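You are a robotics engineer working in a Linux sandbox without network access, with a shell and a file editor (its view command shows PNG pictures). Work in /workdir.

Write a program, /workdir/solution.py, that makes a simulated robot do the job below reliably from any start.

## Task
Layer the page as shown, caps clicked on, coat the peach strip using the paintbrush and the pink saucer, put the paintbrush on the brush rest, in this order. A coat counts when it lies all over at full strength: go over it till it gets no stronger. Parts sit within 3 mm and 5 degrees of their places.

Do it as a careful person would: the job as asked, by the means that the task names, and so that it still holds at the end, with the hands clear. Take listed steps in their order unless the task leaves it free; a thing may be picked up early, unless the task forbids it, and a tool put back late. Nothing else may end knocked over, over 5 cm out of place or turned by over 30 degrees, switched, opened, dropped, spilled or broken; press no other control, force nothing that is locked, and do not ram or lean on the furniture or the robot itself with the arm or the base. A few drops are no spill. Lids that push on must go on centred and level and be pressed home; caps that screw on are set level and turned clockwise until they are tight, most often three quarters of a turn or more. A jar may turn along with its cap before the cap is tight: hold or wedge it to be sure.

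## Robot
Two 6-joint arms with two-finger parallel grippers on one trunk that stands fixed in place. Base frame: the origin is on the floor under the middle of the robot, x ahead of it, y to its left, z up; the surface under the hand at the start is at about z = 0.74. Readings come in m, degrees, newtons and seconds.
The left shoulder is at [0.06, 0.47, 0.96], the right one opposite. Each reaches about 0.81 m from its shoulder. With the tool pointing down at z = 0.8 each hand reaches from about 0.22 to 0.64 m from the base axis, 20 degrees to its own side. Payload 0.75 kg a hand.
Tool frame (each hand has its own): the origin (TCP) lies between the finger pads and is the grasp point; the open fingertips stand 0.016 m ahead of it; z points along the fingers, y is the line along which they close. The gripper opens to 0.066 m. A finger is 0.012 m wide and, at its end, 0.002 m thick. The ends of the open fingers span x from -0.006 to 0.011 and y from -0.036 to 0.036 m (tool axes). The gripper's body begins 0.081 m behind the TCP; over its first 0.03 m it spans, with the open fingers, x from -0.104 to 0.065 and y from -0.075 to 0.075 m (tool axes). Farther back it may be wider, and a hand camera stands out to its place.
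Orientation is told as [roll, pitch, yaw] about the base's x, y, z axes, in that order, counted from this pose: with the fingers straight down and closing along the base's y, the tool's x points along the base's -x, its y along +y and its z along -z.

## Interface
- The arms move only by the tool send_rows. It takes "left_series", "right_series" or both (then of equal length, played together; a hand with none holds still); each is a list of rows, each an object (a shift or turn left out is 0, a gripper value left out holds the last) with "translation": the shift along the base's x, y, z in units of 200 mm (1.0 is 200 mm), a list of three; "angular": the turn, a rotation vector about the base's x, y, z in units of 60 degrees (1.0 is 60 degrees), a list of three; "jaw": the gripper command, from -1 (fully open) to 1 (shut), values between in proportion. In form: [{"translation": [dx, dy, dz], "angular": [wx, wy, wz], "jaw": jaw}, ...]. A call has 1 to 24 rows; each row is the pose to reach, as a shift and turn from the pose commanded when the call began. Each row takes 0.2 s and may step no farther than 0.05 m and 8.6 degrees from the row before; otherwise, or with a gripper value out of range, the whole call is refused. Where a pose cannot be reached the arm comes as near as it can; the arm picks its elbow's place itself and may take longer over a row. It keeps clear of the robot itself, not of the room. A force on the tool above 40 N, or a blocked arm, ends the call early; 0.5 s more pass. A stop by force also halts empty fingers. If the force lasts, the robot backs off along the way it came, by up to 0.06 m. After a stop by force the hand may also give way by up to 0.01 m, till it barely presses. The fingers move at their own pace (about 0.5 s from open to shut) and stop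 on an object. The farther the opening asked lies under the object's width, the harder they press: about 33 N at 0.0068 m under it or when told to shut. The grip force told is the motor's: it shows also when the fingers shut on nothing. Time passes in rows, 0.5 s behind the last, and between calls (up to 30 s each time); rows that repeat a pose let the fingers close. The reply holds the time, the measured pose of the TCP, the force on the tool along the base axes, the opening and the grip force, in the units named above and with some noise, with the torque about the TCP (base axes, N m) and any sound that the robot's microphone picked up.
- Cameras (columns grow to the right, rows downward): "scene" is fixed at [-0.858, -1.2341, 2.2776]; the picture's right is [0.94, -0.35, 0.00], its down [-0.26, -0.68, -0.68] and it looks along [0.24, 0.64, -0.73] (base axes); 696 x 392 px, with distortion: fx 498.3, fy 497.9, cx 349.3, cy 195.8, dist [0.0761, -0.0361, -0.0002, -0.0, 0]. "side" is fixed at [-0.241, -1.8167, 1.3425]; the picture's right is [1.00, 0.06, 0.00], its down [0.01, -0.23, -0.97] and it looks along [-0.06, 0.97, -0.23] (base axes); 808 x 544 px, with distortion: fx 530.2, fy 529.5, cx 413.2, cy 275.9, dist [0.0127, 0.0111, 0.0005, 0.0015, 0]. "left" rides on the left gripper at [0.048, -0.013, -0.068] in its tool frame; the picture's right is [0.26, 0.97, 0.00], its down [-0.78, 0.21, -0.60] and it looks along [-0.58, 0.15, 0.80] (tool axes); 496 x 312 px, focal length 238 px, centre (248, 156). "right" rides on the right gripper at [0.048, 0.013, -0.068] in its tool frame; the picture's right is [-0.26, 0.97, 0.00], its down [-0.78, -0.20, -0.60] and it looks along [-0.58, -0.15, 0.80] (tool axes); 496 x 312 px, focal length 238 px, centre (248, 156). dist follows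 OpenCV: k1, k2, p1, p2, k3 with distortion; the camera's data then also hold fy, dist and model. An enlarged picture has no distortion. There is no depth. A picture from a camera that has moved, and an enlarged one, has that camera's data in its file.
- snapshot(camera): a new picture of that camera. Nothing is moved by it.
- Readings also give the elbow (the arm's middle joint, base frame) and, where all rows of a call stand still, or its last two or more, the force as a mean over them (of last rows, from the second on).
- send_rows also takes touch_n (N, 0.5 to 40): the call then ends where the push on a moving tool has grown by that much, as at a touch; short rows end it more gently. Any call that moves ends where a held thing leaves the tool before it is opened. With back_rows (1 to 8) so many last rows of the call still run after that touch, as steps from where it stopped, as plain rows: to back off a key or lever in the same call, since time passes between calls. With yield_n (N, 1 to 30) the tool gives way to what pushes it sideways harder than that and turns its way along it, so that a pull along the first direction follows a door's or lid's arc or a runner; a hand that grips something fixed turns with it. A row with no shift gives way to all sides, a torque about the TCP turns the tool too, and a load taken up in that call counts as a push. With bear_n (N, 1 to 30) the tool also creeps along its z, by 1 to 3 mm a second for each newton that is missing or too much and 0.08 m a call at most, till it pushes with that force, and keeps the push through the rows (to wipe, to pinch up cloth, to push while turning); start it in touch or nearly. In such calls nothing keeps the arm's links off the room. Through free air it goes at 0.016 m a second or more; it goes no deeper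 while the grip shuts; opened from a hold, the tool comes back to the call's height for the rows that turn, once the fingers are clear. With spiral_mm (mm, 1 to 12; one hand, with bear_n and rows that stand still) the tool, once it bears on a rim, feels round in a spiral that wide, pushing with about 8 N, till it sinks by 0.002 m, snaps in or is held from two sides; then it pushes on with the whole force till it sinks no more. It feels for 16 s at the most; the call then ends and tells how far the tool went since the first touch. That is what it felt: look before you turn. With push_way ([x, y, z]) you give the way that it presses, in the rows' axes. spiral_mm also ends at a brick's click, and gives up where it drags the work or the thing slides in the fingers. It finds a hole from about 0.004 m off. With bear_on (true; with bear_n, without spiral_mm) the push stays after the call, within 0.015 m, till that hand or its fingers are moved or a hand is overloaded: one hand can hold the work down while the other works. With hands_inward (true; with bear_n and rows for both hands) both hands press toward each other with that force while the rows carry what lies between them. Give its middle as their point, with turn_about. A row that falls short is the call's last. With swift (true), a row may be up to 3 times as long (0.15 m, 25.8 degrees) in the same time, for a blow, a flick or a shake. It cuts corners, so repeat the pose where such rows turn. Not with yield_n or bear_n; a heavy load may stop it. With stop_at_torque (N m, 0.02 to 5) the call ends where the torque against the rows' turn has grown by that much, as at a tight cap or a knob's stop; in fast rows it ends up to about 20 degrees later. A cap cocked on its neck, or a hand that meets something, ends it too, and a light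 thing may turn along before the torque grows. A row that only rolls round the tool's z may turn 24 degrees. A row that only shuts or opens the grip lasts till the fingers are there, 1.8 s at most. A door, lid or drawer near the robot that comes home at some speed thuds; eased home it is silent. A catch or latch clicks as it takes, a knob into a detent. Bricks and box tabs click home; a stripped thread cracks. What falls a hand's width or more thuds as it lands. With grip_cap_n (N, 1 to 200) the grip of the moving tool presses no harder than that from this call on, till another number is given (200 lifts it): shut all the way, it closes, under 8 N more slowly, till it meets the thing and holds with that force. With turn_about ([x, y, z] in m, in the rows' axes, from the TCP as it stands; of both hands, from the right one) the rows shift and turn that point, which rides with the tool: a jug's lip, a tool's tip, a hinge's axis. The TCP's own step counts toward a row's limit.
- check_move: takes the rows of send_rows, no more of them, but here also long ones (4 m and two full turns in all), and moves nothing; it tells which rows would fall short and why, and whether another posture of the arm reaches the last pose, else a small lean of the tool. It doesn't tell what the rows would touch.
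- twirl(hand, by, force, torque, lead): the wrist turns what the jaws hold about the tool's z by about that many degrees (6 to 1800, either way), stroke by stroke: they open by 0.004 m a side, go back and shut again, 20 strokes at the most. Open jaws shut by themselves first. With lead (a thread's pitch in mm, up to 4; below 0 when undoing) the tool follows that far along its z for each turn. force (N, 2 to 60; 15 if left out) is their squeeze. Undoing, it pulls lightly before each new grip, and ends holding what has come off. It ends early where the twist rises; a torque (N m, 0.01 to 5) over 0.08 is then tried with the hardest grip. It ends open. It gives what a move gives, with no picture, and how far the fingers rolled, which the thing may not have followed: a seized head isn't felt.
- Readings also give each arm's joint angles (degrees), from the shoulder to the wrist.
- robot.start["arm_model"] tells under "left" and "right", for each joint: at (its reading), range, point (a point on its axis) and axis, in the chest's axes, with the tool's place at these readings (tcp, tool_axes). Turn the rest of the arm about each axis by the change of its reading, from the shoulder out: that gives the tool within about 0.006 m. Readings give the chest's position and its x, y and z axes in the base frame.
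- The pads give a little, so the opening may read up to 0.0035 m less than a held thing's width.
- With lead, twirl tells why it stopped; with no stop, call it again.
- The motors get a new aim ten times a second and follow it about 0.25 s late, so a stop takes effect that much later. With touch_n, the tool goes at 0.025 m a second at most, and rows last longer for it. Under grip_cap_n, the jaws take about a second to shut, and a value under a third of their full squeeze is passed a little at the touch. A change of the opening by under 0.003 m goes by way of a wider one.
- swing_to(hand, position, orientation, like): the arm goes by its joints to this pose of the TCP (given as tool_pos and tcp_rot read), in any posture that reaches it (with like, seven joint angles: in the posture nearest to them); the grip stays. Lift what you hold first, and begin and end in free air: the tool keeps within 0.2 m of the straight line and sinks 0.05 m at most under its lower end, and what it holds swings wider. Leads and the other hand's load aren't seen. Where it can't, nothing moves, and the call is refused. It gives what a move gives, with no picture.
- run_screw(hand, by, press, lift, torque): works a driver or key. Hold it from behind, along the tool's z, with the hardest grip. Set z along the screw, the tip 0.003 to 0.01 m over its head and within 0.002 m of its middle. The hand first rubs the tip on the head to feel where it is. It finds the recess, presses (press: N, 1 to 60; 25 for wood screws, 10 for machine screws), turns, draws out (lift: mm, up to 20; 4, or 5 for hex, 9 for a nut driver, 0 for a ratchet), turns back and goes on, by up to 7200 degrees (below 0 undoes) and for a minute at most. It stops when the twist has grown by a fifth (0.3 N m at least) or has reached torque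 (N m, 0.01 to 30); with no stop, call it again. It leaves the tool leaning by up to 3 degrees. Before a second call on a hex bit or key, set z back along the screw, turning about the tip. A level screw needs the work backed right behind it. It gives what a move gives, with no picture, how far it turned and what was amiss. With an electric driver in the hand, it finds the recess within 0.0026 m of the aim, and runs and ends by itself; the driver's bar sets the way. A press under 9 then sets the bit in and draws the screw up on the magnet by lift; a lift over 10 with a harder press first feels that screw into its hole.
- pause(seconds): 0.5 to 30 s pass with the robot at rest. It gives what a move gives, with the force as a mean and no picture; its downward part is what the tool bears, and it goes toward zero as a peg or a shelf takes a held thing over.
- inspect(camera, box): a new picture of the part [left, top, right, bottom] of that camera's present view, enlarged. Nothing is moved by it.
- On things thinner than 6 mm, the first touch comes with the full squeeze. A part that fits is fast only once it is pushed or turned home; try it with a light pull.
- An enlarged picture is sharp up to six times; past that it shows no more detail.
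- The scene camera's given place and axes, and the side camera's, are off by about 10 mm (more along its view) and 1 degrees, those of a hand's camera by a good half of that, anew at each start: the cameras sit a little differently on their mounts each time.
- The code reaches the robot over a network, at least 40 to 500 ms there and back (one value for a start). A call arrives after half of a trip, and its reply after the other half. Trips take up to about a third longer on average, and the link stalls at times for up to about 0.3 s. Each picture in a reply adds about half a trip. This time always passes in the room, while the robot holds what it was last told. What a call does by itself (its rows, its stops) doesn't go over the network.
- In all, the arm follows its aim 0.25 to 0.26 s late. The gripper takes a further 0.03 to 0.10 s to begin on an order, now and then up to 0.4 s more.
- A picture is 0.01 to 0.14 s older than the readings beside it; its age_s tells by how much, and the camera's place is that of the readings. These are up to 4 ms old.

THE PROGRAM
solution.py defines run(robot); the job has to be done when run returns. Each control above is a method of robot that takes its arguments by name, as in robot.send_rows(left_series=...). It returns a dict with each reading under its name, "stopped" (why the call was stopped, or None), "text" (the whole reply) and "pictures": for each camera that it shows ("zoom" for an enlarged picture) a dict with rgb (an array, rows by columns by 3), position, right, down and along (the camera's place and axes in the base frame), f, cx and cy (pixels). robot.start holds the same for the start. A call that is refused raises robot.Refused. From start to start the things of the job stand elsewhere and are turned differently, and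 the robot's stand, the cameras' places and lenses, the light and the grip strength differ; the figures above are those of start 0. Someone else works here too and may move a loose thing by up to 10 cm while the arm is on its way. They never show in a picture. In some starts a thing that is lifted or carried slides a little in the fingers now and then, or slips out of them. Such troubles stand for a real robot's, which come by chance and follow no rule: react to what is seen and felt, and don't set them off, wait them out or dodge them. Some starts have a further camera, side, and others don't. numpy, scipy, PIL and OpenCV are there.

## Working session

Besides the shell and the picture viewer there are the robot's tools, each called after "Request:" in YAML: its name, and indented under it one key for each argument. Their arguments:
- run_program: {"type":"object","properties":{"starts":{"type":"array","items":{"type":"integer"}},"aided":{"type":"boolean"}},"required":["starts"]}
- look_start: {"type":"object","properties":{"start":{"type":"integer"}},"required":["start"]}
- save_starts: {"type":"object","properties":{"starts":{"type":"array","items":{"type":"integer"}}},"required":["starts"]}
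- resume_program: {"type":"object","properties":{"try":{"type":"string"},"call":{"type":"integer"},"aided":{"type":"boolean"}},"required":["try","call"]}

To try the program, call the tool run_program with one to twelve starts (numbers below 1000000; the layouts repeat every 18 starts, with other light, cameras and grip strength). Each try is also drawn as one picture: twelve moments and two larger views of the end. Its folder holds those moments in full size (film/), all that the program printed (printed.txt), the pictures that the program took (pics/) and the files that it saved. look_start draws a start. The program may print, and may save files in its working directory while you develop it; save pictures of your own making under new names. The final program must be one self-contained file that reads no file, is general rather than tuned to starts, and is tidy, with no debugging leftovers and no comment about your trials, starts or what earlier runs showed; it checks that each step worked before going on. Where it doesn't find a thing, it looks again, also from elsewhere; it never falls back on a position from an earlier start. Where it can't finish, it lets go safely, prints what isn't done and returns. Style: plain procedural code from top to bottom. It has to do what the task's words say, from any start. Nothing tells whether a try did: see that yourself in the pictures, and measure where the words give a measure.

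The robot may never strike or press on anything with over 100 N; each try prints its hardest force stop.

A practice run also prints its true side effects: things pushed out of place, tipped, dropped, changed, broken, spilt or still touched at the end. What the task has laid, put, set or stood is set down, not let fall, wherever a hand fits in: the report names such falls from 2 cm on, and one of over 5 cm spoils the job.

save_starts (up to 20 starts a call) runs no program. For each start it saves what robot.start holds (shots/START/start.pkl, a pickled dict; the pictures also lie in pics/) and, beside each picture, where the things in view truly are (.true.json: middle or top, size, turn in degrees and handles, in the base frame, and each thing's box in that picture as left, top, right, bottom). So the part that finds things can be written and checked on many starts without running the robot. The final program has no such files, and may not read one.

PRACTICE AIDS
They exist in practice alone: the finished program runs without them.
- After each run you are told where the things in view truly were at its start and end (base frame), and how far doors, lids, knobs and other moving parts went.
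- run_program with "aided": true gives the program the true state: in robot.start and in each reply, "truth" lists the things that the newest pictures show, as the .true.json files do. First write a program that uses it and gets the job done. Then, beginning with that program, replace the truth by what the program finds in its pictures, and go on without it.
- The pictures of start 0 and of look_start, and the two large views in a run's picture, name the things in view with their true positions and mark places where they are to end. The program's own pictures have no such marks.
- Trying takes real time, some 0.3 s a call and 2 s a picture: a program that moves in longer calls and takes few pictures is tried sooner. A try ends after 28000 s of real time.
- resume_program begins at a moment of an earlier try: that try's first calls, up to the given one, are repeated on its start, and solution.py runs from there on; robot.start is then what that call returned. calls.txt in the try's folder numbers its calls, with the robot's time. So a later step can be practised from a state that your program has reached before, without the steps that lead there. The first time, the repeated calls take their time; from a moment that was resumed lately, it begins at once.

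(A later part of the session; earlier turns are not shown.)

```bash
cd /workdir && cat src/50_find* src/60_handling*
```

```text
# ---------------------------------------------------------------- finding things

def sight_line(view, pixel, heights, above):
    """Where the ray through this pixel first comes that near to the ground."""
    ray = view.eye[:3, :3] @ np.r_[(pixel - view.centre) / view.f, 1]
    points = view.eye[:3, 3] + np.arange(0.03, 0.6, 0.001)[:, None] * ray / norm(ray)
    low = np.flatnonzero(height_over(heights, points) < above)
    return points[low[0]] if len(low) else None


def floor(*without):
    """The height of what a thing may lie on."""
    return relief(*without, world.brush, world.saucer, *world.caps, *world.posts, *world.fixtures[1:])[0]


def on_table(place):
    return -0.28 < place[0] < 0.26 and -0.63 < place[1] < 0.6 and place[2] < 0.06


def brass_spots(view):
    """Places in this view where there may be a loose cap."""
    heights, brass = floor(), brassiness(view.rgb)
    around = cv2.medianBlur((brass.clip(0, 1) * 255).astype(np.uint8), 41) / 255
    mask = cv2.morphologyEx(np.uint8((brass > 0.42) & (brass > around + 0.1) & ~view.fingers), cv2.MORPH_CLOSE, np.ones((5, 5)))
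    _, _, stats, middles = cv2.connectedComponentsWithStats(mask)
    spots = []
    for (_, _, wide, high, area), middle in zip(stats[1:], middles[1:]):
        place = sight_line(view, middle, heights, 6.5 * MM)
        if place is not None and on_table(place) and min(norm(p.pose[:2, 3] - place[:2]) for p in world.posts) > 0.011:
            size = view.f * 0.014 / depth(view, place)
            if size > 8 and area > 0.15 * size ** 2 and max(wide, high) < 3 * size:
                spots.append(place)
    return spots


def face_shades(view, frame, height, radii):
    """The brightness of a cap's face on rings of these radii."""
    pixels = project(view, carry(frame, turned([(r, height) for r in radii])))
    return np.log(sample(view.rgb[..., 1], pixels) + 10).reshape(len(radii), -1)


def fit_cap(view, place):
    """The cap near that place, be it upright, lying or upside down; None if there is none."""
    grounds = np.unique(height_at(floor(), place + turned(((0, 0), (6, 0)), 8)))
    ray = (place - view.eye[:3, 3]) / norm(place - view.eye[:3, 3])
    attitudes = [(np.eye(3), 6, 0.5), (ry(np.pi), 6, 0.5)] + [(rz(a * DEG) @ ry(np.pi / 2), 7, 15) for a in range(0, 360, 30)]
    best, best_score = None, -np.inf
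    for ground, (rotation, height, turning) in product(grounds, attitudes):
        middle = place + ray * (ground + height * MM - place[2]) / ray[2]
        cap = body("cap", pose(middle, rotation), CAP, checked=True)
        fit = locate([view], cap, cap.pose, np.r_[4 * MM, 4 * MM, 0.7 * MM, DEG, DEG, turning * DEG], 13, pose(middle))
        cap.pose, cap.lost = fit.pose, not fit.seen
        facing = ray @ cap.pose[:3, 2]
        face = -6 if facing > 0 else 4.8
        rim = np.mean(np.ptp(face_shades(view, cap.pose, face, (6.1, 7, 7.9)), axis=0) > 0.08)
        flat = face_shades(view, cap.pose, face, (4.7, 5.4))
        inner = face_shades(view, cap.pose, face, (2.4, 3, 3.3, 3.6))
        hole = np.mean(flat.min(0) - inner.min(0) > 0.1 + 2 * np.ptp(flat, axis=0))
        score = fit.share + 0.15 * rim + np.clip(1.5 * facing, -0.5, 0.5) * (hole - 0.35) - 0.35 * np.clip(-1.5 * facing, 0, 0.5)
        if score > best_score and (rotation[2, 2] > -0.5 or hole > 0.5):
            best, best_score = cap, score
    return None if best.lost else best


def likely_poses(views, kind, length, width, height, count):
    """Where a level bar of that size and kind stands out best in the views."""
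    cell, half = 0.002, 340
    xs = ys = cell * np.arange(-half, half)
    rows = abs(xs) < 0.3
    total, weight = np.zeros((2, len(xs), len(ys)), np.float32)
    for view in views:
        top, shown = from_above(view, xs[rows], ys, height)
        near = shown / (((xs[rows, None] - view.eye[0, 3]) ** 2 + (ys - view.eye[1, 3]) ** 2 + 0.02) ** 3).astype(np.float32)
        top = top @ np.float32(CUES[kind])
        total[rows] += near * (abs(top - cv2.blur(top, (7, 7))) if kind == "black" else top)
        weight[rows] += near
    image = np.where(weight > 0, total / (weight + 1e-9), total.sum() / (weight.sum() + 1e-9)).astype(np.float32)
    long, wide, found = round(length / cell), round(width / cell), []
    for yaw in np.arange(0, np.pi, 4 * DEG) if length > width else [0]:
        to_board = cv2.getRotationMatrix2D((half, half), yaw / DEG, 1)
        level = cv2.warpAffine(image, to_board, image.shape, flags=cv2.WARP_INVERSE_MAP | cv2.INTER_LINEAR, borderMode=cv2.BORDER_REPLICATE)
        sides, ends = cv2.blur(level, (3, long)), cv2.blur(level, (wide, 3))
        sides = np.maximum(np.roll(sides, wide // 2 + 4, 1), np.roll(sides, -(wide // 2) - 4, 1))
        ends = np.maximum(np.roll(ends, long // 2 + 4, 0), np.roll(ends, -(long // 2) - 4, 0))
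        score = cv2.blur(level, (wide, long)) - 0.8 * sides - 0.2 * ends
        for _ in range(count):
            _, best, _, (column, row) = cv2.minMaxLoc(score)
            cv2.circle(score, (column, row), 15, -np.inf, -1)
            found.append((best, pose(rz(yaw) @ [xs[row], ys[column], height], rz(yaw))))
    poses = []
    for _, frame in sorted(found, key=lambda pair: -pair[0]):
        if on_table(frame[:3, 3]) and all(norm(frame[:3, 3] - other[:3, 3]) > 0.03 for other in poses):
            poses.append(frame)
    return poses[:count]


def lay_flat(brush):
    """A brush that is seen about flat on level ground, its rest or the supports, lies exactly so."""
    axis = np.linspace([-0.09, 0, 0], [0.09, 0, 0], 7)
    grounds = height_at(floor(), carry(brush.pose, axis))
    heights = [(grounds[0] + 6.8 * MM, 1.2 * DEG)] * int(np.ptp(grounds) < MM) + [(seat[2, 3], 0) for seat in (ON_REST, ON_SUPPORTS) if lies_on(brush, seat)]
    for height, slope in heights:
        flat = brush_pose([*brush.pose[:2, 3], height], bearing(brush.pose[:, 0]), slope)
        if norm(carry(flat, axis) - carry(brush.pose, axis)).max() < 0.007:
            brush.pose = flat


def lies_on(brush, seat):
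    supports = np.array([[-0.046, 0, 0], [0.044, 0, 0]])
    return (abs(carry(brush.pose, supports) - carry(seat, supports)) < [0.025, 0.008, 0.007]).all()


def hue_shares(views, strip, frame):
    """How much of a strip's face at that pose has the right hue in these views, piece by piece along it."""
    shares, (low, high) = [], STRIP_WARMTH[strip.kind]
    for x in np.linspace(-0.086, 0.086, 8):
        piece = carry(frame, block((0.024, STRIP_WIDTH[strip.kind] - 0.008, 0), 0.004) + [x, 0, LAYER])
        hues = np.concatenate([warmth(view, piece) - view.arm.white for view in views])
        shares += [np.mean((hues > low) & (hues < high))] if len(hues) else []
    return np.array(shares or [0])


def low_edge(strip, frame):
    """The middle of the strip's lower long edge, in its own frame."""
    return pose([0, -np.sign(frame[2, 1]) * STRIP_WIDTH[strip.kind] / 2, 0])


def edge_gap(strip, frame, heights):
    """How high the lower edge of a strip at that pose is over the ground there or close by."""
    lines = [np.linspace([-0.1, y, 0], [0.1, y, 0], 11) for y in (-4 * MM, 0, 4 * MM)]
    edge = frame @ low_edge(strip, frame)
    return min((np.median(edge[2, 3] + edge[2, 0] * line[:, 0] - height_at(heights, carry(edge, line))) for line in lines), key=abs)


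def fit_aslant(strip, views, frame, heights):
    """Fit a strip that leans on something, with its lower edge on the ground."""
    frame = shifted(frame, -edge_gap(strip, frame, heights) * UP)
    pivot = pose((frame @ low_edge(strip, frame))[:3, 3], rz(bearing(frame[:, 0])))
    return locate(views, strip, frame, np.r_[4 * MM, 4 * MM, 0.2 * MM, 12 * DEG, DEG, 2 * DEG], 9, pivot)


def strip_fits(strip, views):
    """Fits of a strip to the views: where it stands out, where it was, and on posts or supports, flat or on edge."""
    frames = [frame for height in (0.016, 0.034)
              for frame in likely_poses(views, strip.kind, STRIP_LENGTH, STRIP_WIDTH[strip.kind], height, 5)]
    frames = [pose(frame[:3, 3] - LAYER * UP, rz(wrap(bearing(frame[:, 0]), np.pi))) for frame in frames]
    frames += [pose([0, y, PAGE_TOP + 2 * LAYER]) for y in (-POST_Y, 0, POST_Y)] + [pose([0, y, PAGE_TOP]) for _, y in SUPPLY]
    fits, heights, doubt = [], floor(strip), np.r_[8 * MM, 6 * MM, 8 * MM, 10 * DEG, 4 * DEG, 4 * DEG]
    for frame, roll in product(frames + [strip.pose], (0, -20, 20, -35, 35)):
        if hue_shares(views, strip, frame).mean() > 0.6:
            fit = locate(views, strip, frame @ pose(rotation=rx(roll * DEG)), doubt, 13)
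            fit = locate(views, strip, fit.pose, doubt / 2, 6)
            if tilt(fit.pose) > ASLANT:
                fit = fit_aslant(strip, views, fit.pose, heights)
            fit.count *= (hue_shares(views, strip, fit.pose).min() - 0.35) / (0.1 + norm((fit.pose - strip.pose)[:2, 3])) / (2 + tilt(fit.pose))
            fits += [fit] * int(edge_gap(strip, fit.pose, heights) > -0.005)
    return fits


def find(thing, views):
    """Seek a strip, the brush or the saucer all over these views."""
    if thing is world.brush:
        doubt = np.r_[12 * MM, 5 * MM, 8 * MM, 5 * DEG, 8 * DEG, 4 * DEG]
        fits = [locate(views, thing, frame @ pose(rotation=rz(way)), doubt, 13)
                for frame in likely_poses(views, "handle", 0.19, 0.012, 0.024, 3) for way in (0, np.pi)]
    elif thing is world.saucer:
        doubt = np.r_[8 * MM, 8 * MM, 5 * MM, 8 * DEG, 8 * DEG, 0.1 * DEG]
        fits = [locate(views, thing, shifted(frame, -4 * MM * UP), doubt, 13)
                for frame in likely_poses(views, "paint", 0.056, 0.056, 0.018, 1)]
    else:
        fits = strip_fits(thing, views)
    twins = [other for other in things() if other.kind == thing.kind and other is not thing]
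    fits = [fit for fit in fits if fit.seen and fit.count > 0 and all(norm(twin.pose[:2, 3] - fit.pose[:2, 3]) > 0.025 for twin in twins)]
    if fits:
        thing.pose, thing.lost = max(fits, key=lambda fit: fit.count).pose, False
        if thing is world.brush:
            lay_flat(thing)
    return bool(fits)


def nearer_arm(place):
    return min(world.left, world.right, key=lambda arm: norm(place[:2] - arm.shoulder[:2]))


def look_at(arm, place, distance, way=0):
    """A picture from that far off, as steep as can be, with the hand turned by about way degrees.

    An empty hand looks between its fingers, a full one past them.
    """
    ray = arm.mount[:3, :3] @ [0.5, -0.4, 1] if arm.held else np.array([0, 0, 0.016]) - arm.mount[:3, 3]
    aim = pose(-arm.mount[:3, 3] - distance * ray / norm(ray))
    arm.jaw = arm.jaw if arm.held else WIDEST
    heights, points, outward = relief(arm.held)[-1], laden_hand(arm), bearing(place - arm.shoulder)
    for yaw, pitch in sorted(product(range(-150, 151, 30), range(-25, 40, 10)), key=lambda pair: abs(pair[0] - way) / 5 + pair[1]):
        tool = hand_pose(place, outward + yaw * DEG, pitch * DEG) @ aim
        if slack(arm, tool) > 0 and height_over(heights, carry(tool, points)).min() > 0.01:
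            break
    else:
        tool = within_reach(arm, hand_pose(place + distance * UP, outward))
    make_way(arm)
    travel(arm, tool)
    view = look(arm)
    sight(view)
    return view


def look_around(place):
    return [look_at(nearer_arm(place), place + [0, by, 0], 0.27, way) for by, way in ((0, 0), (0.08, 60), (-0.08, -60))]


def seek(thing):
    """Find a lost thing again: around its last place, or else anywhere on the table."""
    if thing.lost and not find(thing, look_around(thing.pose[:3, 3])):
        if not any(find(thing, tour(arm)) for arm in (world.right, world.left)):
            raise Trouble("the %s isn't to be found" % NAMES[thing.kind])


def loose_caps():
    return [cap for cap in world.caps if all(post.cap is not cap for post in world.posts)]


def note_caps(views):
    """Note where the views show brass that isn't accounted for, the most often seen first."""
    spots = np.array([spot for view in views for spot in brass_spots(view)])
    for near in sorted((spots[norm(spots - spot) < 0.012] for spot in spots), key=len, reverse=True):
        place = np.median(near, axis=0)
        if all(norm(cap.pose[:2, 3] - place[:2]) > 0.013 for cap in world.caps):
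            world.caps.append(body("cap", pose(place), CAP, checked=False))


def check_cap(cap):
    """Look closely at what seems to be a cap. It is put right or struck off."""
    place = cap.pose[:3, 3]
    arm, found = nearer_arm(place), None
    spots = [spot for spot in brass_spots(look_at(arm, place, 0.16)) if norm(spot - place) < 0.02]
    world.caps.remove(cap)
    if spots:
        place = min(spots, key=lambda spot: norm(spot - place))
        found = fit_cap(look(arm, place), place)
    if found and all(norm(other.pose[:3, 3] - found.pose[:3, 3]) > 0.008 for other in world.caps if other.checked):
        world.caps.append(found)


# ---------------------------------------------------------------- picking and placing

def grasp(point, yaw, pitch, lowest):
    """The tool's pose with the pads' middle line through point and the fingertips' lowest corner at that height."""
    tool = hand_pose(point, yaw, pitch) @ pose([-PAD_MIDDLE, 0, 0])
    return tool @ pose([0, 0, (carry(tool, FINGER_TIP)[:, 2].min() - lowest) / np.cos(pitch)])


def ease(arm, tool, points, heights):
    """How easily the hand, given by these points, comes down to that pose: up to 2; minus infinity if it can't.

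    A pose like one at which something has failed counts less.
    """
    spare = slack(arm, tool)
    if spare > 0:
        spare = min(spare, slack(arm, shifted(tool, HOVER * UP)))
    free = room(heights, carry(tool, points)) if spare > 0 else -1
    if free < 0:
        return -np.inf
    failures = sum(abs((failed - tool)[:3] * [1, 1, 1, 15]).max() < 0.2 for failed in world.failures)
    return 0.8 * np.sqrt(min(spare / (15 * DEG), 1)) + 1.2 * np.sqrt(min(free / (6 * MM), 1)) - 0.6 * failures


def best(plans):
    return max((plan for plan in plans if plan and plan.score > -np.inf), key=lambda plan: plan.score, default=None)


def see_before_gripping(arm, thing):
    """Find the thing under the hand. Returns how it lies off the pose it was thought to have."""
    view, place = look(arm), thing.pose[:3, 3]
    sight(view)
    if thing.kind == "cap":
        turning = 8 if abs(thing.pose[2, 2]) < 0.5 else 0.1
        fit = locate([look(arm, place)], thing, thing.pose, np.r_[3 * MM, 3 * MM, 0.15 * MM, 0.1 * DEG, 0.1 * DEG, turning * DEG], 20, pose(place))
    elif thing.kind in STRIP_WIDTH and tilt(thing.pose) > ASLANT:
        fit = fit_aslant(thing, [view], thing.pose, floor(thing))
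    else:
        doubt = np.r_[3 * MM, 3 * MM, 0.4 * MM, DEG, 0.3 * DEG, 1.5 * DEG] if thing is world.brush else spread(3, 1.5)
        fit = locate([view], thing, thing.pose, doubt, 9)
    if not fit.seen:
        thing.lost = True
        raise Setback("the %s has moved" % NAMES[thing.kind])
    return fit.pose @ inverse(thing.pose)


def reach_down(plan, points):
    """Look at plan.thing once more, and bring these points of the hand to just over their places. Returns the tool's goal."""
    arm, thing = plan.arm, plan.thing
    make_way(arm)
    arm.jaw = max(plan.width, 0.038)
    travel(arm, shifted(plan.tool, HOVER * UP))
    moved = see_before_gripping(arm, thing)
    thing.pose, tool = moved @ thing.pose, moved @ plan.tool
    if norm(tool[:3, 3] - plan.tool[:3, 3]) > 8 * MM:
        raise Setback("the %s has moved" % NAMES[thing.kind])
    arm.jaw = plan.width
    world.failures.append(plan.tool)
    move(arm, shifted(tool, 0.012 * UP), step=0.01)
    if settle(arm, shifted(tool, 0.012 * UP), 2 * MM, points) > 6 * MM:
        raise Setback("the hand doesn't get to the " + NAMES[thing.kind])
    return tool


def take(plan):
    """Pick up plan.thing with plan.arm at plan.tool, coming with the fingers plan.width apart."""
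    arm, thing = plan.arm, plan.thing
    tool = reach_down(plan, FINGER_TIP)
    move(arm, tool, step=0.005)
    settle(arm, tool, MM, FINGER_TIP, 3)
    if push(arm) > TOUCH:
        send(arm, [command_for(arm, told_joints(arm), AT_REST)])
    set_jaw(arm, 0, 10 if thing.kind in STRIP_WIDTH else 200)
    if abs(opening(arm) + 0.002 - WIDTH[thing.kind]) > 0.005:
        thing.lost = True
        let_go(arm, plan.width)
        raise Setback("the fingers missed the " + NAMES[thing.kind])
    world.failures.pop()
    arm.held, arm.source = thing, Record(pose=thing.pose, tool=tool, width=plan.width)
    arm.grip = inverse(thing.pose) @ tool @ pose(difference(tool, where(arm))[:3] * [1, 0, 1])


def fit_grip(arm, view, grips, pivot, doubt):
    """Find how the held thing sits in the fingers: near one of these grips, but for a slip about the pivot (tool's frame)."""
    thing, tool, fits = arm.held, where(arm), []
    for grip, (more, reach) in product(grips, ((0.5, 9), (1, 20), (2, 30))):
        fit = locate([view], thing, tool @ inverse(grip), doubt * more, reach, tool @ pivot)
        fit.score = fit.count - 1.5 * norm(difference(tool @ pivot, fit.moved @ tool @ pivot) / doubt) ** 2
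        fit.score -= abs(grip - grips[0])[0, 3] / MM
        fits.append(fit)
    fit = best(fit for fit in fits if fit.seen)
    if not fit:
        raise Setback("the %s sits badly in the fingers" % NAMES[thing.kind])
    thing.pose, arm.grip = fit.pose, inverse(fit.pose) @ tool


def see_held(arm, slides=(0,)):
    """Look at a strip or a cap in the fingers, allowing for these slides along its x. Returns the view."""
    view = look(arm)
    sight(view)
    if arm.held.kind == "cap":
        view = look(arm, arm.held.pose[:3, 3] - 0.015 * UP)
    fit_grip(arm, view, [shifted(arm.grip, [by, 0, 0]) for by in slides], pose(), np.array([3 * MM, 0.6 * MM, 3 * MM, DEG, 4 * DEG, DEG]))
    return view


def let_go(arm, width):
    """Open the fingers to that width and draw them up and clear, along their pads."""
    if arm.held:
        arm.held.pose, arm.held = where(arm) @ inverse(arm.grip), None
    set_jaw(arm, width)
    across = where(arm)[:3, 1]
    move(arm, within_reach(arm, shifted(where(arm), HOVER * (UP - across[2] * across))), step=0.012)


def set_down(arm, tool, width):
    """Carry what is held till the tool is at that pose, and let go of it."""
    travel(arm, shifted(tool, 0.012 * UP))
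    settle(arm, shifted(tool, 0.012 * UP), 2 * MM)
    move(arm, tool, step=0.004)
    let_go(arm, width)


def put_back(arm):
    """Set what is held down where it came from; the brush goes on its rest if it can."""
    thing = arm.held
    if thing:
        frames = (ON_REST, arm.source.pose) if thing is world.brush else ()
        laying = next(filter(None, (plan_laying(frame, arm.grip, relief(thing)) for frame in frames)), None)
        set_down(arm, laying.tool if laying else shifted(arm.source.tool, 2 * MM * UP), arm.source.width)
        thing.lost = True


def keep_trying(step, *arguments):
    """Do the step; after a setback, empty the hands and begin it again."""
    for attempt in range(8):
        try:
            for arm in (world.left, world.right) if attempt else ():
                put_back(arm)
            return step(*arguments)
        except Setback as setback:
            reason = str(setback)
    raise Trouble(reason)
```

```bash
cd /workdir && cat src/70_strips* src/80_caps*
```

```text
# ---------------------------------------------------------------- the strips

HOLES = np.array([[-POST_X, 0, 0], [POST_X, 0, 0]])
DRAWN_OUT = -0.054


def lies_at(strip, frame):
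    """Whether the strip has both holes where they are at that pose; on posts they can't be off by just a little."""
    gaps = abs(carry(strip.pose, HOLES) - carry(frame, HOLES))
    return (gaps < [0.006, 0.004, 0.004]).all() and tilt(strip.pose) < 15 * DEG


def on_journal(strip):
    return abs(strip.pose[1, 3]) < 0.11


def plan_strip(strip, source, seat):
    """The best way to take the strip from the source pose to the seat, or None."""
    width = min(WIDEST, STRIP_WIDTH[strip.kind] + 0.014)
    heights, points, plans = relief(strip), hand_points(width), []
    for arm, x, pitch, deep in product((world.left, world.right), (-0.073, -0.03, 0.0, 0.04), range(0, 51, 10), (1, 0)):
        lowest = -(1.2 + 4.8 * np.sin(pitch * DEG)) * MM if deep else 0.7 * MM
        grip, drop = grasp([x, 0, LAYER / 2], 0, pitch * DEG, lowest), 1.2 * MM - min(lowest, -0.8 * MM)
        score = ease(arm, source @ grip, points, heights) + ease(arm, shifted(seat @ grip, drop * UP), points, heights)
        score += 2 * deep - abs(pitch - 10) / (40 if deep else 15) - 16 * x - norm(source[:2, 3] - seat[:2, 3])
        plans.append(Record(score=score, arm=arm, thing=strip, tool=source @ grip, grip=grip, width=width, seat=seat, drop=drop))
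    return best(plans)


def move_strip(plan):
    """Take a strip and lower it to its seat, its holes over the posts."""
    arm, strip, seat = plan.arm, plan.thing, plan.seat
    take(plan)
    tops = [post.pose[2, 3] + POST_FREE for post in world.posts if abs(post.pose[1, 3] - seat[1, 3]) < 0.01]
    for attempt in range(4):
        travel(arm, shifted(seat @ arm.grip, (0.05 - seat[2, 3]) * UP))
        see_held(arm, (0, -7 * MM, 7 * MM) if attempt else (0,))
        holes = carry(inverse(arm.grip), HOLES)
        settle(arm, shifted(seat @ arm.grip, (max(tops, default=0.03) + 0.003 - seat[2, 3]) * UP), points=holes)
        move(arm, shifted(seat @ arm.grip, plan.drop * UP), step=0.004)
        if carry(where(arm), holes)[:, 2].max() < seat[2, 3] + plan.drop + 0.004:
            break
        move(arm, shifted(where(arm), 0.02 * UP), step=0.01)
    else:
        raise Setback("the %s doesn't go over its posts" % NAMES[strip.kind])
    let_go(arm, min(WIDEST, STRIP_WIDTH[strip.kind] + 0.010))
    strip.lost, view = True, look(arm)
    sight(view)
    fit = locate([view], strip, seat, spread(3, 1.5), 9)
    strip.pose = fit.pose
    if not (fit.seen and lies_at(strip, seat)):
        raise Setback("the %s doesn't lie in its place" % NAMES[strip.kind])
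    strip.lost = False


def stops_for(strip):
    """Where a strip may wait on its way: on supports that are wide enough or, if narrow, beside the posts on a blue strip."""
    stops = [pose([0, y, PAGE_TOP]) for kind, y in SUPPLY if STRIP_WIDTH[kind] > STRIP_WIDTH[strip.kind] - 0.003]
    stops += [pose([-0.035, y, PAGE_TOP + LAYER]) for y in (-0.063, 0.063) if strip.kind == "black"]
    heights = relief(strip)[0]
    return [stop for stop in stops if (height_over(heights, carry(stop, strip.points)) > -MM).all()]


def plan_righting(strip):
    """A way to take a strip that lies aslant as if it lay flatter, and to let it down on supports; None if there is none."""
    roll, edge = np.arcsin(strip.pose[2, 1]), low_edge(strip, strip.pose)
    stops = [stop for stop in stops_for(strip) if stop[2, 3] == PAGE_TOP]
    for less, lift in product((10 * DEG, 16 * DEG, 22 * DEG), (0, 2 * MM, 4 * MM)):
        source = shifted(strip.pose @ edge @ pose(rotation=rx(-np.clip(roll, -less, less))) @ inverse(edge), lift * UP)
        plan = best(plan_strip(strip, source, stop) for stop in stops)
        if plan:
            plan.tool = shifted(plan.tool, -lift * UP)
            return plan


def draw_out(strip):
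    """Hook a corner of the shut fingertips into the strip's near hole, and draw its end out from between its neighbours."""
    hole, heights, points, plans = carry(strip.pose, HOLES[0] + MM * UP), relief(strip), hand_points(0), []
    way = (DRAWN_OUT - strip.pose[0, 3]) * strip.pose[:3, 0] * [1, 1, 0]
    for arm, yaw, pitch in product((world.left, world.right), range(-90, 91, 30), (40, 32, 25)):
        tool = hand_pose(hole, yaw * DEG, pitch * DEG) @ pose(-FINGER_TIP[2])
        score = sum(ease(arm, shifted(tool, share * way), points, heights) for share in (0, 0.5, 1)) + abs(yaw) / 60 + pitch / 20
        plans.append(Record(score=score, arm=arm, thing=strip, tool=tool, width=0))
    plan = best(plans)
    if plan:
        tool = reach_down(plan, FINGER_TIP[2:3])
        move(plan.arm, shifted(tool, -1.5 * MM * UP), shifted(tool, way - 1.5 * MM * UP), step=0.004)
        let_go(plan.arm, 0)


def free_strip(strip):
    """Deal with a strip that can't be taken to its place as it lies."""
    plan, low = plan_righting(strip), (strip.pose @ low_edge(strip, strip.pose))[2, 3] < BOARD_TOP + 0.006
    if strip.pose[0, 3] > DRAWN_OUT + 0.012 and (low or not plan):
        draw_out(strip)
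    elif plan:
        take(plan)
        set_down(plan.arm, shifted(plan.seat @ plan.grip, plan.drop * UP), plan.width)
    strip.lost = True


def lay_layer(level):
    """Lay the strips of one layer. A place that no one arm can serve comes first; its strip goes by way of a stop."""
    kind, places = LAYERS[level]
    strips = [strip for strip in world.strips if strip.kind == kind]
    seats = [pose([0, y, PAGE_TOP + level * LAYER]) for y in places]
    for _ in range(10):
        for strip in world.strips:
            seek(strip)
        for strip in strips:
            strip.pose = next((seat for seat in seats if lies_at(strip, seat)), strip.pose)
        empty = [seat for seat in seats if not any(lies_at(strip, seat) for strip in strips)]
        if not empty:
            return
        loose = [strip for strip in strips if not any(lies_at(strip, seat) for seat in seats)]
        loose = list(filter(on_journal, loose)) or loose
        plans = [best(plan_strip(strip, strip.pose, seat) for strip in loose) for seat in empty]
        unserved = [seat for seat, plan in zip(empty, plans) if not plan and not on_journal(loose[0])]
        relays = [plan_strip(strip, strip.pose, stop) for strip, seat in product(loose, unserved)
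                  for stop in stops_for(strip) if plan_strip(strip, stop, seat)]
        plan = best(relays) or best(plans)
        if plan:
            move_strip(plan)
        else:
            free_strip(max(loose, key=lambda strip: tilt(strip.pose)))
    raise Trouble("the %s can't be brought to its place" % NAMES[kind])


# ---------------------------------------------------------------- the caps

CAP_PITCHES = (0, 10, 20, 27, 34, 40, 45, -15, -30)
CAP_OPENINGS, CAP_RELEASE = (0.03, 0.023), 0.021


def cap_grasp(middle, yaw, pitch, above):
    """The tool's pose on an upright cap, with the fingertips that far above its bottom."""
    return grasp(middle + (above / 2 + 0.5 * MM) * UP, yaw, pitch * DEG, middle[2] - 6 * MM + above)


def turn_to_cap(arm, middle, pitch, above, widths, heights):
    """The best heading and opening of the hand at an upright cap."""
    plans = []
    for width, yaw in product(widths, range(-150, 151, 15)):
        tool = cap_grasp(middle, bearing(middle - arm.shoulder) + yaw * DEG, pitch, above)
        score = ease(arm, tool, hand_points(width), heights) - abs(yaw) / 400 + 50 * (width - widths[0])
        plans.append(Record(score=score, arm=arm, tool=tool, width=width, pitch=pitch, above=above))
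    return best(plans)


def ways_to_seat(post):
    """How the arms could hold a cap on this post, the best way first."""
    heights, middle = relief(post), post.pose[:3, 3] + 6 * MM * UP
    ways = [turn_to_cap(arm, middle, pitch, above, [CAP_RELEASE], heights)
            for arm, pitch, above in product((world.right, world.left), CAP_PITCHES[:-2], (3.5 * MM, 5 * MM))]
    for way in filter(None, ways):
        way.score -= (way.pitch / 40) ** 2 + 150 * way.above
    return sorted(filter(None, ways), key=lambda way: -way.score)


def plan_seating(cap, ways):
    """The best way to take this cap straight to its post, or None."""
    heights, plans = relief(cap), []
    for way in ways if tilt(cap.pose) < 20 * DEG else ():
        plan = turn_to_cap(way.arm, cap.pose[:3, 3], way.pitch, way.above, CAP_OPENINGS, heights)
        if plan:
            plan.score, plan.thing, plan.way = plan.score + way.score, cap, way
            plans.append(plan)
    return best(plans)


def free_spots(heights, arms, count=8):
    """Places on the bare board with room for a cap and the fingers, as near to these arms as can be."""
    ring = turned(((0, 0), (12, 0)), 8)
    spots = [np.array([x, y, BOARD_TOP]) for x, y in product(np.arange(-0.13, 0.131, 0.02), np.arange(-0.4, 0.401, 0.02))]
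    spots = [spot for spot in spots if (abs(height_at(heights[::len(ROOMS) - 1], spot + ring) - BOARD_TOP) < MM).all()]
    return sorted(spots, key=lambda spot: max(abs(norm(spot[:2] - arm.shoulder[:2]) - 0.45) for arm in arms))[:count]


def takes_for_standing(arm, cap, heights):
    """Ways to grip a cap, each with the hand's pitch at which it is then set down nearer to upright.

    Where something stands in the way, the fingers take it a little to one side, or less deep.
    """
    middle, axis, takes = cap.pose[:3, 3], cap.pose[:3, 2], []
    if axis[2] > 0.5:
        for pitch, above, aside in product(CAP_PITCHES, (3 * MM, 5.5 * MM), turned(((0, 0), (2.5, 0)), 4)[3:]):
            plan = turn_to_cap(arm, middle + aside, pitch, above, CAP_OPENINGS, heights)
            if plan:
                plan.score -= 120 * (above - 3 * MM + norm(aside))
                takes.append((plan, pitch))
        return takes
    lying = axis[2] > -0.5
    yaws = bearing(axis) + np.arange(4) * np.pi / 2 if lying else np.arange(0, 360, 20) * DEG
    asides = np.outer([0, 2, 4, -2], axis) * MM if lying else turned(((0, 0), (2.5, 0)), 4)[3:]
    for yaw, pitch, width, aside, above in product(yaws, (-42, -34, -25, -15, 0, 20, 30, 40, 48), CAP_OPENINGS, asides, (0, 2 * MM)):
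        tool = grasp(middle + aside, yaw, pitch * DEG, middle[2] - 5 * MM + above)
        score = ease(arm, tool, hand_points(width), heights) + 50 * (width - CAP_OPENINGS[0]) - 120 * norm(aside) - 250 * above
        plan = Record(score=score, tool=tool, width=width, pitch=pitch)
        way = round(-axis @ rz(yaw)[:, 0]) if lying else np.sign(pitch)
        takes += [(plan, pitch - way * by) for by in (0, 65, 75, 85) if -42 <= pitch - way * by <= 48 and score > -np.inf]
    return takes


def plan_standing(cap, seater):
    """The best way to turn a cap toward upright, or to bring it where that arm can get at it; None if there is none."""
    heights, plans = relief(cap), []
    for arm in (world.right, world.left):
        takes = takes_for_standing(arm, cap, heights)
        takes = sorted(takes, key=lambda take: take[0].score + abs(take[0].pitch - take[1]) / 25, reverse=True)[:12]
        for spot, (plan, pitch), yaw in product(free_spots(heights, (arm, seater)), takes, range(-120, 121, 30)):
            tool = hand_pose(spot, bearing(spot - arm.shoulder) + yaw * DEG, pitch * DEG)
            held = tool @ inverse(plan.tool) @ cap.pose
            lowest = min(carry(held, CAP)[:, 2].min(), carry(tool, FINGER_TIP)[:, 2].min())
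            tool = shifted(tool, np.r_[spot[:2] - held[:2, 3], BOARD_TOP + 1.5 * MM - lowest])
            score = plan.score + ease(arm, tool, hand_points(CAP_OPENINGS[-1]), heights) - abs(yaw) / 400 - (pitch / 60) ** 2
            score += abs(plan.pitch - pitch) / 25 - 8 * max(norm(spot[:2] - seater.shoulder[:2]), 0.5)
            plans.append(Record(score=score, arm=arm, thing=cap, tool=plan.tool, width=plan.width, goal=tool))
    return best(plans)


def seat_cap(plan, post):
    """Take a cap and press it on the post till it clicks."""
    arm, cap = plan.arm, plan.thing
    take(plan)
    seat = pose(post.pose[:3, 3] + 6 * MM * UP, plan.way.tool[:3, :3] @ arm.grip[:3, :3].T)
    for offset in np.array([(0, 0, 0), (0, 0, 0), (1.5, 0, 0), (-1.5, 0, 0)]) * MM:
        travel(arm, within_reach(arm, shifted(seat @ arm.grip, 0.022 * UP)))
        view = see_held(arm)
        fit = locate([view], post, post.pose, np.r_[MM, MM, 0.5 * MM, np.full(3, 0.1 * DEG)], 13)
        goal = shifted(seat @ arm.grip, offset + (fit.pose - post.pose)[:3, 3] * (fit.share > 0.5))
        if slack(arm, goal) < -DEG or height_over(relief(cap, post)[0], carry(goal, hand_points(opening(arm)))).min() < 0:
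            break
        if settle(arm, shifted(goal, 0.011 * UP), points=carry(inverse(arm.grip), [-6 * MM * UP])) > 2.5 * MM:
            continue
        world.sounds = []
        move(arm, shifted(goal, 0.004 * UP), step=0.003)
        press(arm, goal, 12)
        if world.sounds[-1:] != ["snap"] and where(arm)[2, 3] < goal[2, 3] + 0.004:
            press(arm, goal, 22)
        if world.sounds[-1:] == ["snap"]:
            let_go(arm, CAP_RELEASE)
            cap.pose, post.cap = seat, cap
            return
        move(arm, shifted(where(arm), 0.015 * UP), step=0.005)
    world.failures.append(plan.way.tool)
    raise Setback("a cap doesn't click on its post")


def bears_cap(view, post):
    inside = fill(np.zeros(view.fingers.shape, np.uint8), view, carry(shifted(post.pose, 6 * MM * UP), CAP)) & ~view.fingers > 0
    return np.sum(brassiness(view.rgb)[inside] > 0.35) > 0.35 * inside.sum()


def press_home(post, way):
    """Press on a cap that has been left on its post, with the tips of the shut fingers."""
    arm, corners = way.arm, carry(way.tool, FINGER_TIP[::2])
    goal = shifted(way.tool, post.pose[:3, 3] + 0.012 * UP - corners[corners[:, 2] < corners[:, 2].min() + MM].mean(0))
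    arm.jaw = 0
    travel(arm, shifted(goal, 0.012 * UP))
    settle(arm, shifted(goal, 0.012 * UP), points=FINGER_TIP)
    move(arm, shifted(goal, 0.004 * UP), step=0.003)
    press(arm, goal, 22)
    let_go(arm, 0)


def stock_caps():
    """Look closely at all that may be a cap, and search the table if that leaves none."""
    for cap in loose_caps():
        if cap.lost:
            world.caps.remove(cap)
            note_caps(look_around(cap.pose[:3, 3]))
    for arm in (None, world.right, world.left, world.right):
        if arm:
            note_caps(tour(arm))
        for cap in loose_caps():
            if not cap.checked:
                check_cap(cap)
        if loose_caps():
            return
    raise Trouble("no more caps are to be found")


def cap_post(post):
    """Put a cap on this post. Where no upright cap is in easy reach, one is first stood up or brought nearer."""
    ways = ways_to_seat(post)
    if not ways:
        raise Trouble("a post is out of reach")
    for cap in loose_caps():
        if cap.lost and norm(cap.pose[:2, 3] - post.pose[:2, 3]) < 0.02 and bears_cap(look_at(ways[0].arm, post.pose[:3, 3], 0.14), post):
            press_home(post, ways[0])
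            cap.pose, cap.lost, post.cap = shifted(post.pose, 6 * MM * UP), False, cap
            return
    for margin in (0.5, 0.5, 0.5, 0.9, 0.9, 3, 3):
        stock_caps()
        caps = sorted(loose_caps(), key=lambda cap: tilt(cap.pose) + norm(cap.pose[:2, 3] - ways[0].arm.shoulder[:2]))
        plan = best(plan_seating(cap, [way for way in ways if way.score > ways[0].score - margin][:10]) for cap in caps)
        if plan:
            return seat_cap(plan, post)
        plan = next(filter(None, (plan_standing(cap, ways[0].arm) for cap in caps)), None)
        if plan:
            take(plan)
            set_down(plan.arm, plan.goal, CAP_OPENINGS[-1])
            plan.thing.checked = False
    raise Trouble("the caps that are left can't be gripped")
```

```bash
cd /workdir && cat src/85_brush* src/87_paint* src/90_job*
```

```text
# ---------------------------------------------------------------- the brush

BRUSH_OPENING, BRUSH_RELEASE = 0.03, 0.022
SHALLOW, DEEP = (6 * MM, 4.5 * MM), (8.5 * MM, 7.5 * MM)


def brush_pose(place, yaw, slope=0.0):
    return pose(place, rz(yaw) @ ry(slope))


def level_brush(frame):
    return brush_pose(frame[:3, 3], bearing(frame[:, 0]), -np.arcsin(frame[2, 0]))


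def rolled(grip, degrees):
    """The grip, rolled about the handle."""
    return pose(rotation=rx(degrees * DEG)) @ grip


def centred(grip, roll):
    """The grip with the handle midway between the pads and along them, rolled by that many degrees."""
    handle = inverse(grip)
    return rolled(inverse(pose(handle[:3, 3] * [1, 0, 1], ry(np.arctan2(-handle[2, 0], handle[0, 0])))), roll)


def roll_of(grip):
    return np.arctan2(grip[2, 1], abs(grip[1, 1])) * np.sign(grip[1, 1]) / DEG


def pitch_of(grip):
    return np.arcsin(grip[0, 2])


def brush_grips(xs, pitches, depths, ways=(1,)):
    """Poses of the tool in the brush's frame; pitches are counted toward the bristles, from across the handle."""
    return [Record(tool=grasp(np.array([x, 0, 0]), (way < 0) * np.pi, way * pitch * DEG, -below), x=x, pitch=pitch, score=100 * below)
            for x, pitch, below, way in product(xs, pitches, depths, ways)]


def rate_grips(frame, grips, heights):
    """Plans to take a brush that lies at that pose, one for each of these grips that can be had."""
    plans, points = [], hand_points(BRUSH_OPENING)
    for grip in grips:
        tool = level_brush(frame) @ grip.tool
        score = grip.score + ease(world.right, tool, points, heights)
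        plans.append(Record(score=score, arm=world.right, thing=world.brush, tool=tool, width=BRUSH_OPENING, grip=grip))
    return sorted((plan for plan in plans if plan.score > -np.inf), key=lambda plan: -plan.score)


def plan_laying(frame, grip, heights):
    """The best pose of the tool to lay the brush there, so nearly flat that it settles flat; None if there is none."""
    plans, points = [], hand_points(BRUSH_RELEASE)
    for askew, drop in product((0, 0.3, 0.6), (1, 2.5, 4, 7)):
        tool = shifted(frame @ rolled(grip, -askew * roll_of(grip)), drop * MM * UP)
        plans.append(Record(score=ease(world.right, tool, points, heights) - askew - drop / 5, tool=tool))
    return best(plans)


def lay_brush(frame):
    arm = world.right
    plan = plan_laying(frame, arm.grip, relief(world.brush))
    if not plan:
        raise Setback("the paintbrush has shifted in the fingers")
    set_down(arm, plan.tool, BRUSH_RELEASE)
    see_brush()


def see_brush():
    """Find the brush anew from above. It may have rolled onto another side of its handle."""
    brush, doubt = world.brush, np.r_[4 * MM, 3 * MM, MM, 5 * DEG, 2 * DEG, 3 * DEG]
    view = look_at(world.right, brush.pose[:3, 3], 0.22)
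    fits = [locate([view], brush, level_brush(brush.pose) @ pose(rotation=rx(roll * DEG)), doubt, 9) for roll in (0, 55, -55)]
    fit = max(fits, key=lambda fit: fit.count - 10 * tilt(fit.pose))
    brush.pose, brush.lost = fit.pose, not fit.seen
    if tilt(brush.pose) < 30 * DEG:
        lay_flat(brush)
    seek(brush)


def carrying_grips(heights):
    """Grips with which the brush can be taken from level ground and laid across the empty supports of a strip."""
    grips = brush_grips((0.015, 0, -0.015, -0.076), (15, 30, 45), SHALLOW)
    for grip in grips:
        layings = [plan_laying(ON_SUPPORTS, rolled(grip.tool, roll), heights) for roll in (-30, 30)]
        grip.score += min(laying.score if laying else -3 for laying in layings) - 12 * abs(grip.x - 0.005)
    return [grip for grip in grips if plan_laying(ON_SUPPORTS, grip.tool, heights)]


def clear_places(heights):
    """Poses in which the brush would lie flat, with a score for how far it is from all else."""
    bare = [cv2.distanceTransform(np.uint8(abs(heights[0] - ground) < MM), cv2.DIST_L2, 3) * CELL for ground in (BOARD_TOP, 0)]
    places = []
    for x, y, yaw in product(np.arange(-0.08, 0.101, 0.02), np.arange(-0.54, -0.19, 0.015), range(-45, 106, 15)):
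        for ground, clearances in zip((BOARD_TOP, 0), bare):
            frame = brush_pose([x, y, ground + 6.5 * MM], yaw * DEG)
            ends = carry(frame, np.linspace([-0.096, 0, 0], BRUSH_TIP, 12))
            clearance = height_at(clearances, ends).min()
            if clearance > 0.014 and abs(ends[:, 0]).max() < 0.17 and ends[:, 1].min() > -0.56:
                places.append((min(clearance, 0.04) * 60, frame))
    return sorted(places, key=lambda pair: -pair[0])


def move_brush_aside():
    """Lay the brush flat on a clear spot."""
    brush, arm = world.brush, world.right
    seek(brush)
    grips = brush_grips((0.015, 0, 0.03, -0.02, 0.045, -0.04), (0, 15, -15, 30, -30), (7.5 * MM, *SHALLOW), (1, -1))
    for grip in grips:
        grip.score -= 15 * abs(grip.x - 0.015) + abs(grip.pitch) / 40 + 0.4 * grip.score
    heights, points, plans = relief(brush), hand_points(BRUSH_OPENING), []
    takes = rate_grips(brush.pose, grips, heights)[:10]
    later_grips = sorted(carrying_grips(relief(brush, *world.strips, *world.caps)), key=lambda grip: -grip.score)[:6]
    for clear, frame in clear_places(heights)[:80]:
        for later, plan in product(rate_grips(frame, later_grips, heights)[:1], takes):
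            goal = frame @ plan.grip.tool
            goal = shifted(goal, max(1.5 * MM, frame[2, 3] - 5.5 * MM - carry(goal, FINGER_TIP)[:, 2].min()) * UP)
            plans.append(Record(score=plan.score + clear + later.score + ease(arm, goal, points, heights), take=plan, goal=goal))
    plan = best(plans)
    if not plan:
        raise Trouble("the paintbrush can't be gripped")
    take(plan.take)
    set_down(arm, plan.goal, BRUSH_OPENING)
    see_brush()


# ---------------------------------------------------------------- painting

PAINT_TOP, STROKE_END, STROKE_LANES = PAGE_TOP + 3 * LAYER, 0.061, (-7 * MM, 12 * MM)
PATCHES, FULL_STRENGTH = np.linspace(-0.063, 0.063, 7), 0.75
MOST_ROUNDS, MOST_CREEP = 24, 14 * DEG


def aim_brush(place, sink, grip, yaws, slopes, heights):
    """The best pose of the brush's tip, that far past the place, with the tool's pose as seen from the tip."""
    aims, hold = [], pose(-BRUSH_TIP) @ grip
    points = np.vstack([hand_points(WIDTH["brush"]), carry(inverse(grip), HANDLE)])
    for yaw, slope in product(yaws, slopes):
        tip = brush_pose(place - sink * np.sin(slope * DEG) * UP, yaw * DEG, slope * DEG)
        score = ease(world.right, tip @ hold, points, heights) - abs(yaw - yaws[0]) / 150 - abs(slope - slopes[0]) / 25
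        aims.append(Record(score=score, tip=tip, hold=hold))
    return best(aims)


def stroke_ends(grip, heights):
    """The aims of the brush at the far and the near end of a stroke; None for one that is out of reach."""
    return [aim_brush([x, 0, PAINT_TOP], 0.011, grip, yaws, (35, 30, 25, 21), heights)
            for x, yaws in ((STROKE_END, (50, 40, 60, 30, 70)), (-STROKE_END, (70, 80, 60, 90, 50)))]


def painting_grips(heights):
    """Deep grips with which the strip is in reach and the brush can be laid on its rest, however the handle gives way.

    The middle of the handle is the firmer hold; its end serves where the strip is too far for that.
    """
    grips = brush_grips((-0.017, -0.076), (50, 45, 38, 30), DEEP)
    for grip, roll in product(grips, (-30, 0, 30)):
        tool = rolled(grip.tool @ pose(rotation=ry(8 * DEG)), roll)
        needs = [stroke_ends(tool, heights)[0], plan_laying(ON_REST, tool, heights)]
        grip.score += sum(need.score if need else -7 for need in needs) / 3 + 30 * grip.x
    return [grip for grip in grips if grip.score > max(grip.score for grip in grips) - 0.8]


def take_for_painting():
    """Take the brush deep between the fingers. For that it has to lie high: on its rest, or else on the supports."""
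    brush = world.brush
    for _ in range(6):
        seek(brush)
        heights, flat = relief(brush), abs(brush.pose[2, 2]) > np.cos(15 * DEG)
        plan = flat and best(rate_grips(brush.pose, painting_grips(heights), heights))
        if plan:
            return take(plan)
        plan = flat and best(rate_grips(brush.pose, carrying_grips(heights), heights))
        if plan:
            take(plan)
            show_brush()
            lay_brush(ON_SUPPORTS)
        else:
            move_brush_aside()
    raise Trouble("the paintbrush can't be gripped for painting")


def watch_page():
    """Bring the left hand to where its camera sees the whole page and what is held beside it."""
    arm = world.left
    post = within_reach(arm, hand_pose([0, 0.24, 0.22], -90 * DEG, 8 * DEG))
    if norm(where(arm)[:3, 3] - post[:3, 3]) > 0.02:
        arm.jaw = WIDEST
        travel(arm, post)


def rough_grip(view, grip):
    """The grip, slid along the handle and turned between the pads till bristles and handle match the view best."""
    tool, axis = where(world.right), np.outer([40, 50, 70, 80, 90, 98, 102, 106, 110, 125], [MM, 0, 0])

    def match(tried):
        pixels = project(view, carry(tool @ inverse(tried), axis))
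        bristles = sample(cue(view, "bristles"), pixels).clip(max=np.median(cue(view, "bristles")[::8, ::8]) + 40)
        return bristles[5:9].mean() - bristles[[4, 9]].mean() + 0.1 * sample(cue(view, "handle"), pixels[:4]).mean()

    return max((shifted(grip, [x * MM, 0, 0]) @ pose(rotation=ry(by * DEG))
                for x, by in product(range(-20, 21, 2), np.arange(-15, 15.1, 0.5))), key=match)


def show_brush():
    """Let the left camera find how the brush sits in the fingers. Returns whether there is paint on the bristles.

    The handle has six sides, and under load it rolls till two of them lie against the pads.
    """
    arm = world.right
    unrolled = centred(arm.grip, 0)
    travel(arm, within_reach(arm, brush_pose([0.03, -0.11, 0.06], 20 * DEG, 25 * DEG) @ pose(-BRUSH_TIP) @ unrolled))
    watch_page()
    sight(look(world.left))
    view = look(world.left, carry(where(arm) @ inverse(arm.grip), [0.1, 0, 0]), 0.2)
    unrolled = rough_grip(view, unrolled)
    fit_grip(arm, view, [rolled(unrolled, roll) for roll in (0, -30, 30)], inverse(unrolled) @ pose([unrolled[0, 3], 0, 0]),
             np.array([2 * MM, 1.2 * MM, 1.5 * MM, 3 * DEG, 2 * DEG, 0.7 * DEG]))
    inside = fill(np.zeros(view.fingers.shape, np.uint8), view, carry(world.brush.pose, BRISTLES)) > 0
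    arm.grip = centred(arm.grip, 30 * np.clip(round(roll_of(arm.grip) / 30), -1, 1))
    return np.sum(cue(view, "paint")[inside] > 30) > 0.25 * inside.sum()


def shades():
    """How light the coat is against the bare ends of the strip, in patches along either edge."""
    view = look(world.left, [0, 0, PAINT_TOP], 0.26)
    coated, bare = (from_above(view, xs, np.r_[-23:-13, 14:24] * MM, PAINT_TOP)[0][..., 1:].sum(-1)
                    for xs in (np.add.outer(PATCHES, np.arange(-7, 8) * MM).ravel(), np.r_[-97:-78, 79:98] * MM))
    return cv2.resize(coated, (2, len(PATCHES)), interpolation=cv2.INTER_AREA) / np.percentile(bare, 65)


def dip(deeper):
    """Stand the bristles in the paint, and let them soak."""
    arm, saucer = world.right, world.saucer
    seek(saucer)
    doubt = np.r_[4 * MM, 4 * MM, 0.1 * MM, 0.3 * DEG, 0.3 * DEG, 0.1 * DEG]
    fit = locate([look_at(arm, saucer.pose[:3, 3], 0.21)], saucer, saucer.pose, doubt, 13)
    saucer.pose, saucer.lost = fit.pose, not fit.seen
    seek(saucer)
    pool = carry(saucer.pose, POOL).mean(0)
    yaws = bearing(pool - arm.shoulder) / DEG + np.r_[0:181:20, -20:-180:-20]
    aim = aim_brush(pool, deeper, arm.grip, yaws, (78, 74, 70, 84, 90, 62, 54, 46), relief(world.brush, saucer))
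    if not aim:
        raise Setback("the saucer is out of the brush's reach")
    travel(arm, shifted(aim.tip @ aim.hold, 0.02 * UP))
    move(arm, aim.tip @ aim.hold, step=0.006)
    note(world.robot.pause(seconds=3))
    move(arm, shifted(where(arm), HOVER * UP), step=0.012)


def stroke(patches, deeper):
    """Brush up one side of the strip and down the other, over these patches, several times."""
    arm = world.right
    far, near = stroke_ends(arm.grip, relief(world.brush))
    middle = [tip for tip in [near.tip] + between(near.tip, far.tip, 0.012, 5 * DEG)
              if patches[0] - 0.018 < tip[0, 3] < patches[-1] + 0.018]
    tips = [shifted(tip, [0, lane, -deeper]) for lane, way in zip(STROKE_LANES, (-1, 1)) for tip in middle[::way]]
    tips = tips * max(3, 48 // len(tips)) + tips[:1]
    travel(arm, shifted(tips[0] @ far.hold, 0.02 * UP))
    move(arm, tips[0] @ far.hold, step=0.005)
    move(arm, *[within_reach(arm, tip @ far.hold) for tip in tips], step=0.016)
    move(arm, shifted(where(arm), HOVER * UP), step=0.012)


def held_well():
    """Whether the brush, which turns between the pads as it works, still sits well enough for a round of strokes."""
    arm = world.right
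    crept = pitch_of(inverse(arm.source.pose) @ arm.source.tool) - pitch_of(arm.grip)
    return crept < MOST_CREEP and all(stroke_ends(arm.grip, relief(world.brush)))


def coat_strip():
    """Dip and brush till the coat is dark all along the strip and one more round over all of it leaves it no stronger."""
    idle = 0
    take_for_painting()
    show_brush()
    before = shades()
    world.bare = before if world.bare is None else world.bare
    while world.rounds < MOST_ROUNDS:
        world.rounds += 1
        if not held_well():
            lay_brush(ON_REST)
            take_for_painting()
            show_brush()
        dip(min(idle, 3) * 2 * MM)
        pale, wet = (before / world.bare).max(1) > FULL_STRENGTH, show_brush()
        if wet and not held_well():
            continue
        if wet:
            stroke(PATCHES[pale] if pale.any() else PATCHES, min(idle, 4) * MM)
            show_brush()
        now = shades()
        before, idle = now, idle + 1 if (before - now).max() < 0.04 else 0
        if wet and idle and not pale.any():
            return
    print("The coat may not be at full strength everywhere.")


def rest_brush():
    """Lay the brush on its rest, and once or twice more if it rolls off the middle."""
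    brush = world.brush
    for _ in range(3):
        if not world.right.held:
            seek(brush)
            if lies_on(brush, ON_REST) and norm((brush.pose - ON_REST)[:2, 3]) < 2.8 * MM:
                return
            take_for_painting()
            show_brush()
        lay_brush(ON_REST)
    if not lies_on(brush, ON_REST):
        raise Setback("the paintbrush doesn't lie on its rest")


# ---------------------------------------------------------------- the job

def set_up(robot):
    world.robot, world.reply, world.sounds, world.failures = robot, robot.start, [], []
    world.bare, world.rounds = None, 0
    world.left, world.right = make_arm("left", -1), make_arm("right", 1)
    lay_out_board()
    for arm in (world.left, world.right):
        swing(arm, told_joints(arm))


def survey():
    views = calibrate_arm(world.right)
    find(world.brush, views)
    find(world.saucer, views)
    note_caps(views + calibrate_arm(world.left))


def clear_brush():
    seek(world.brush)
    if not lies_on(world.brush, ON_REST):
        move_brush_aside()


def check_page():
    """See that every post has its cap, and cap it anew if not."""
    park(world.right)
    watch_page()
    sight(look(world.left))
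    views = {side: look(world.left, [side * POST_X, 0, 0.04], 0.15) for side in (1, -1)}
    for post in filter(lambda post: post.cap, world.posts):
        if not bears_cap(views[np.sign(post.pose[0, 3])], post):
            post.cap.lost, post.cap = True, None
    for post in filter(lambda post: not post.cap, world.posts):
        cap_post(post)


def withdraw():
    for arm in (world.right, world.left):
        put_back(arm)
        park(arm)


def run(robot):
    set_up(robot)
    steps = [("finding the things", survey), ("getting the paintbrush out of the way", clear_brush)]
    steps += [("laying the %s layer" % kind, lay_layer, level) for level, (kind, _) in enumerate(LAYERS)]
    steps += [("capping post %d" % number, cap_post, post) for number, post in enumerate(world.posts, 1)]
    steps += [("checking the page", check_page), ("coating the peach strip", coat_strip), ("laying the paintbrush on its rest", rest_brush)]
    try:
        while steps:
            keep_trying(*steps[0][1:])
            steps.pop(0)
    except (Trouble, robot.Refused) as trouble:
        print("Stopped: %s. Not done: %s." % (trouble, "; ".join(step[0] for step in steps)))
    try:
        keep_trying(withdraw)
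    except (Trouble, robot.Refused) as trouble:
        print("The arms are not drawn back: %s." % trouble)
```

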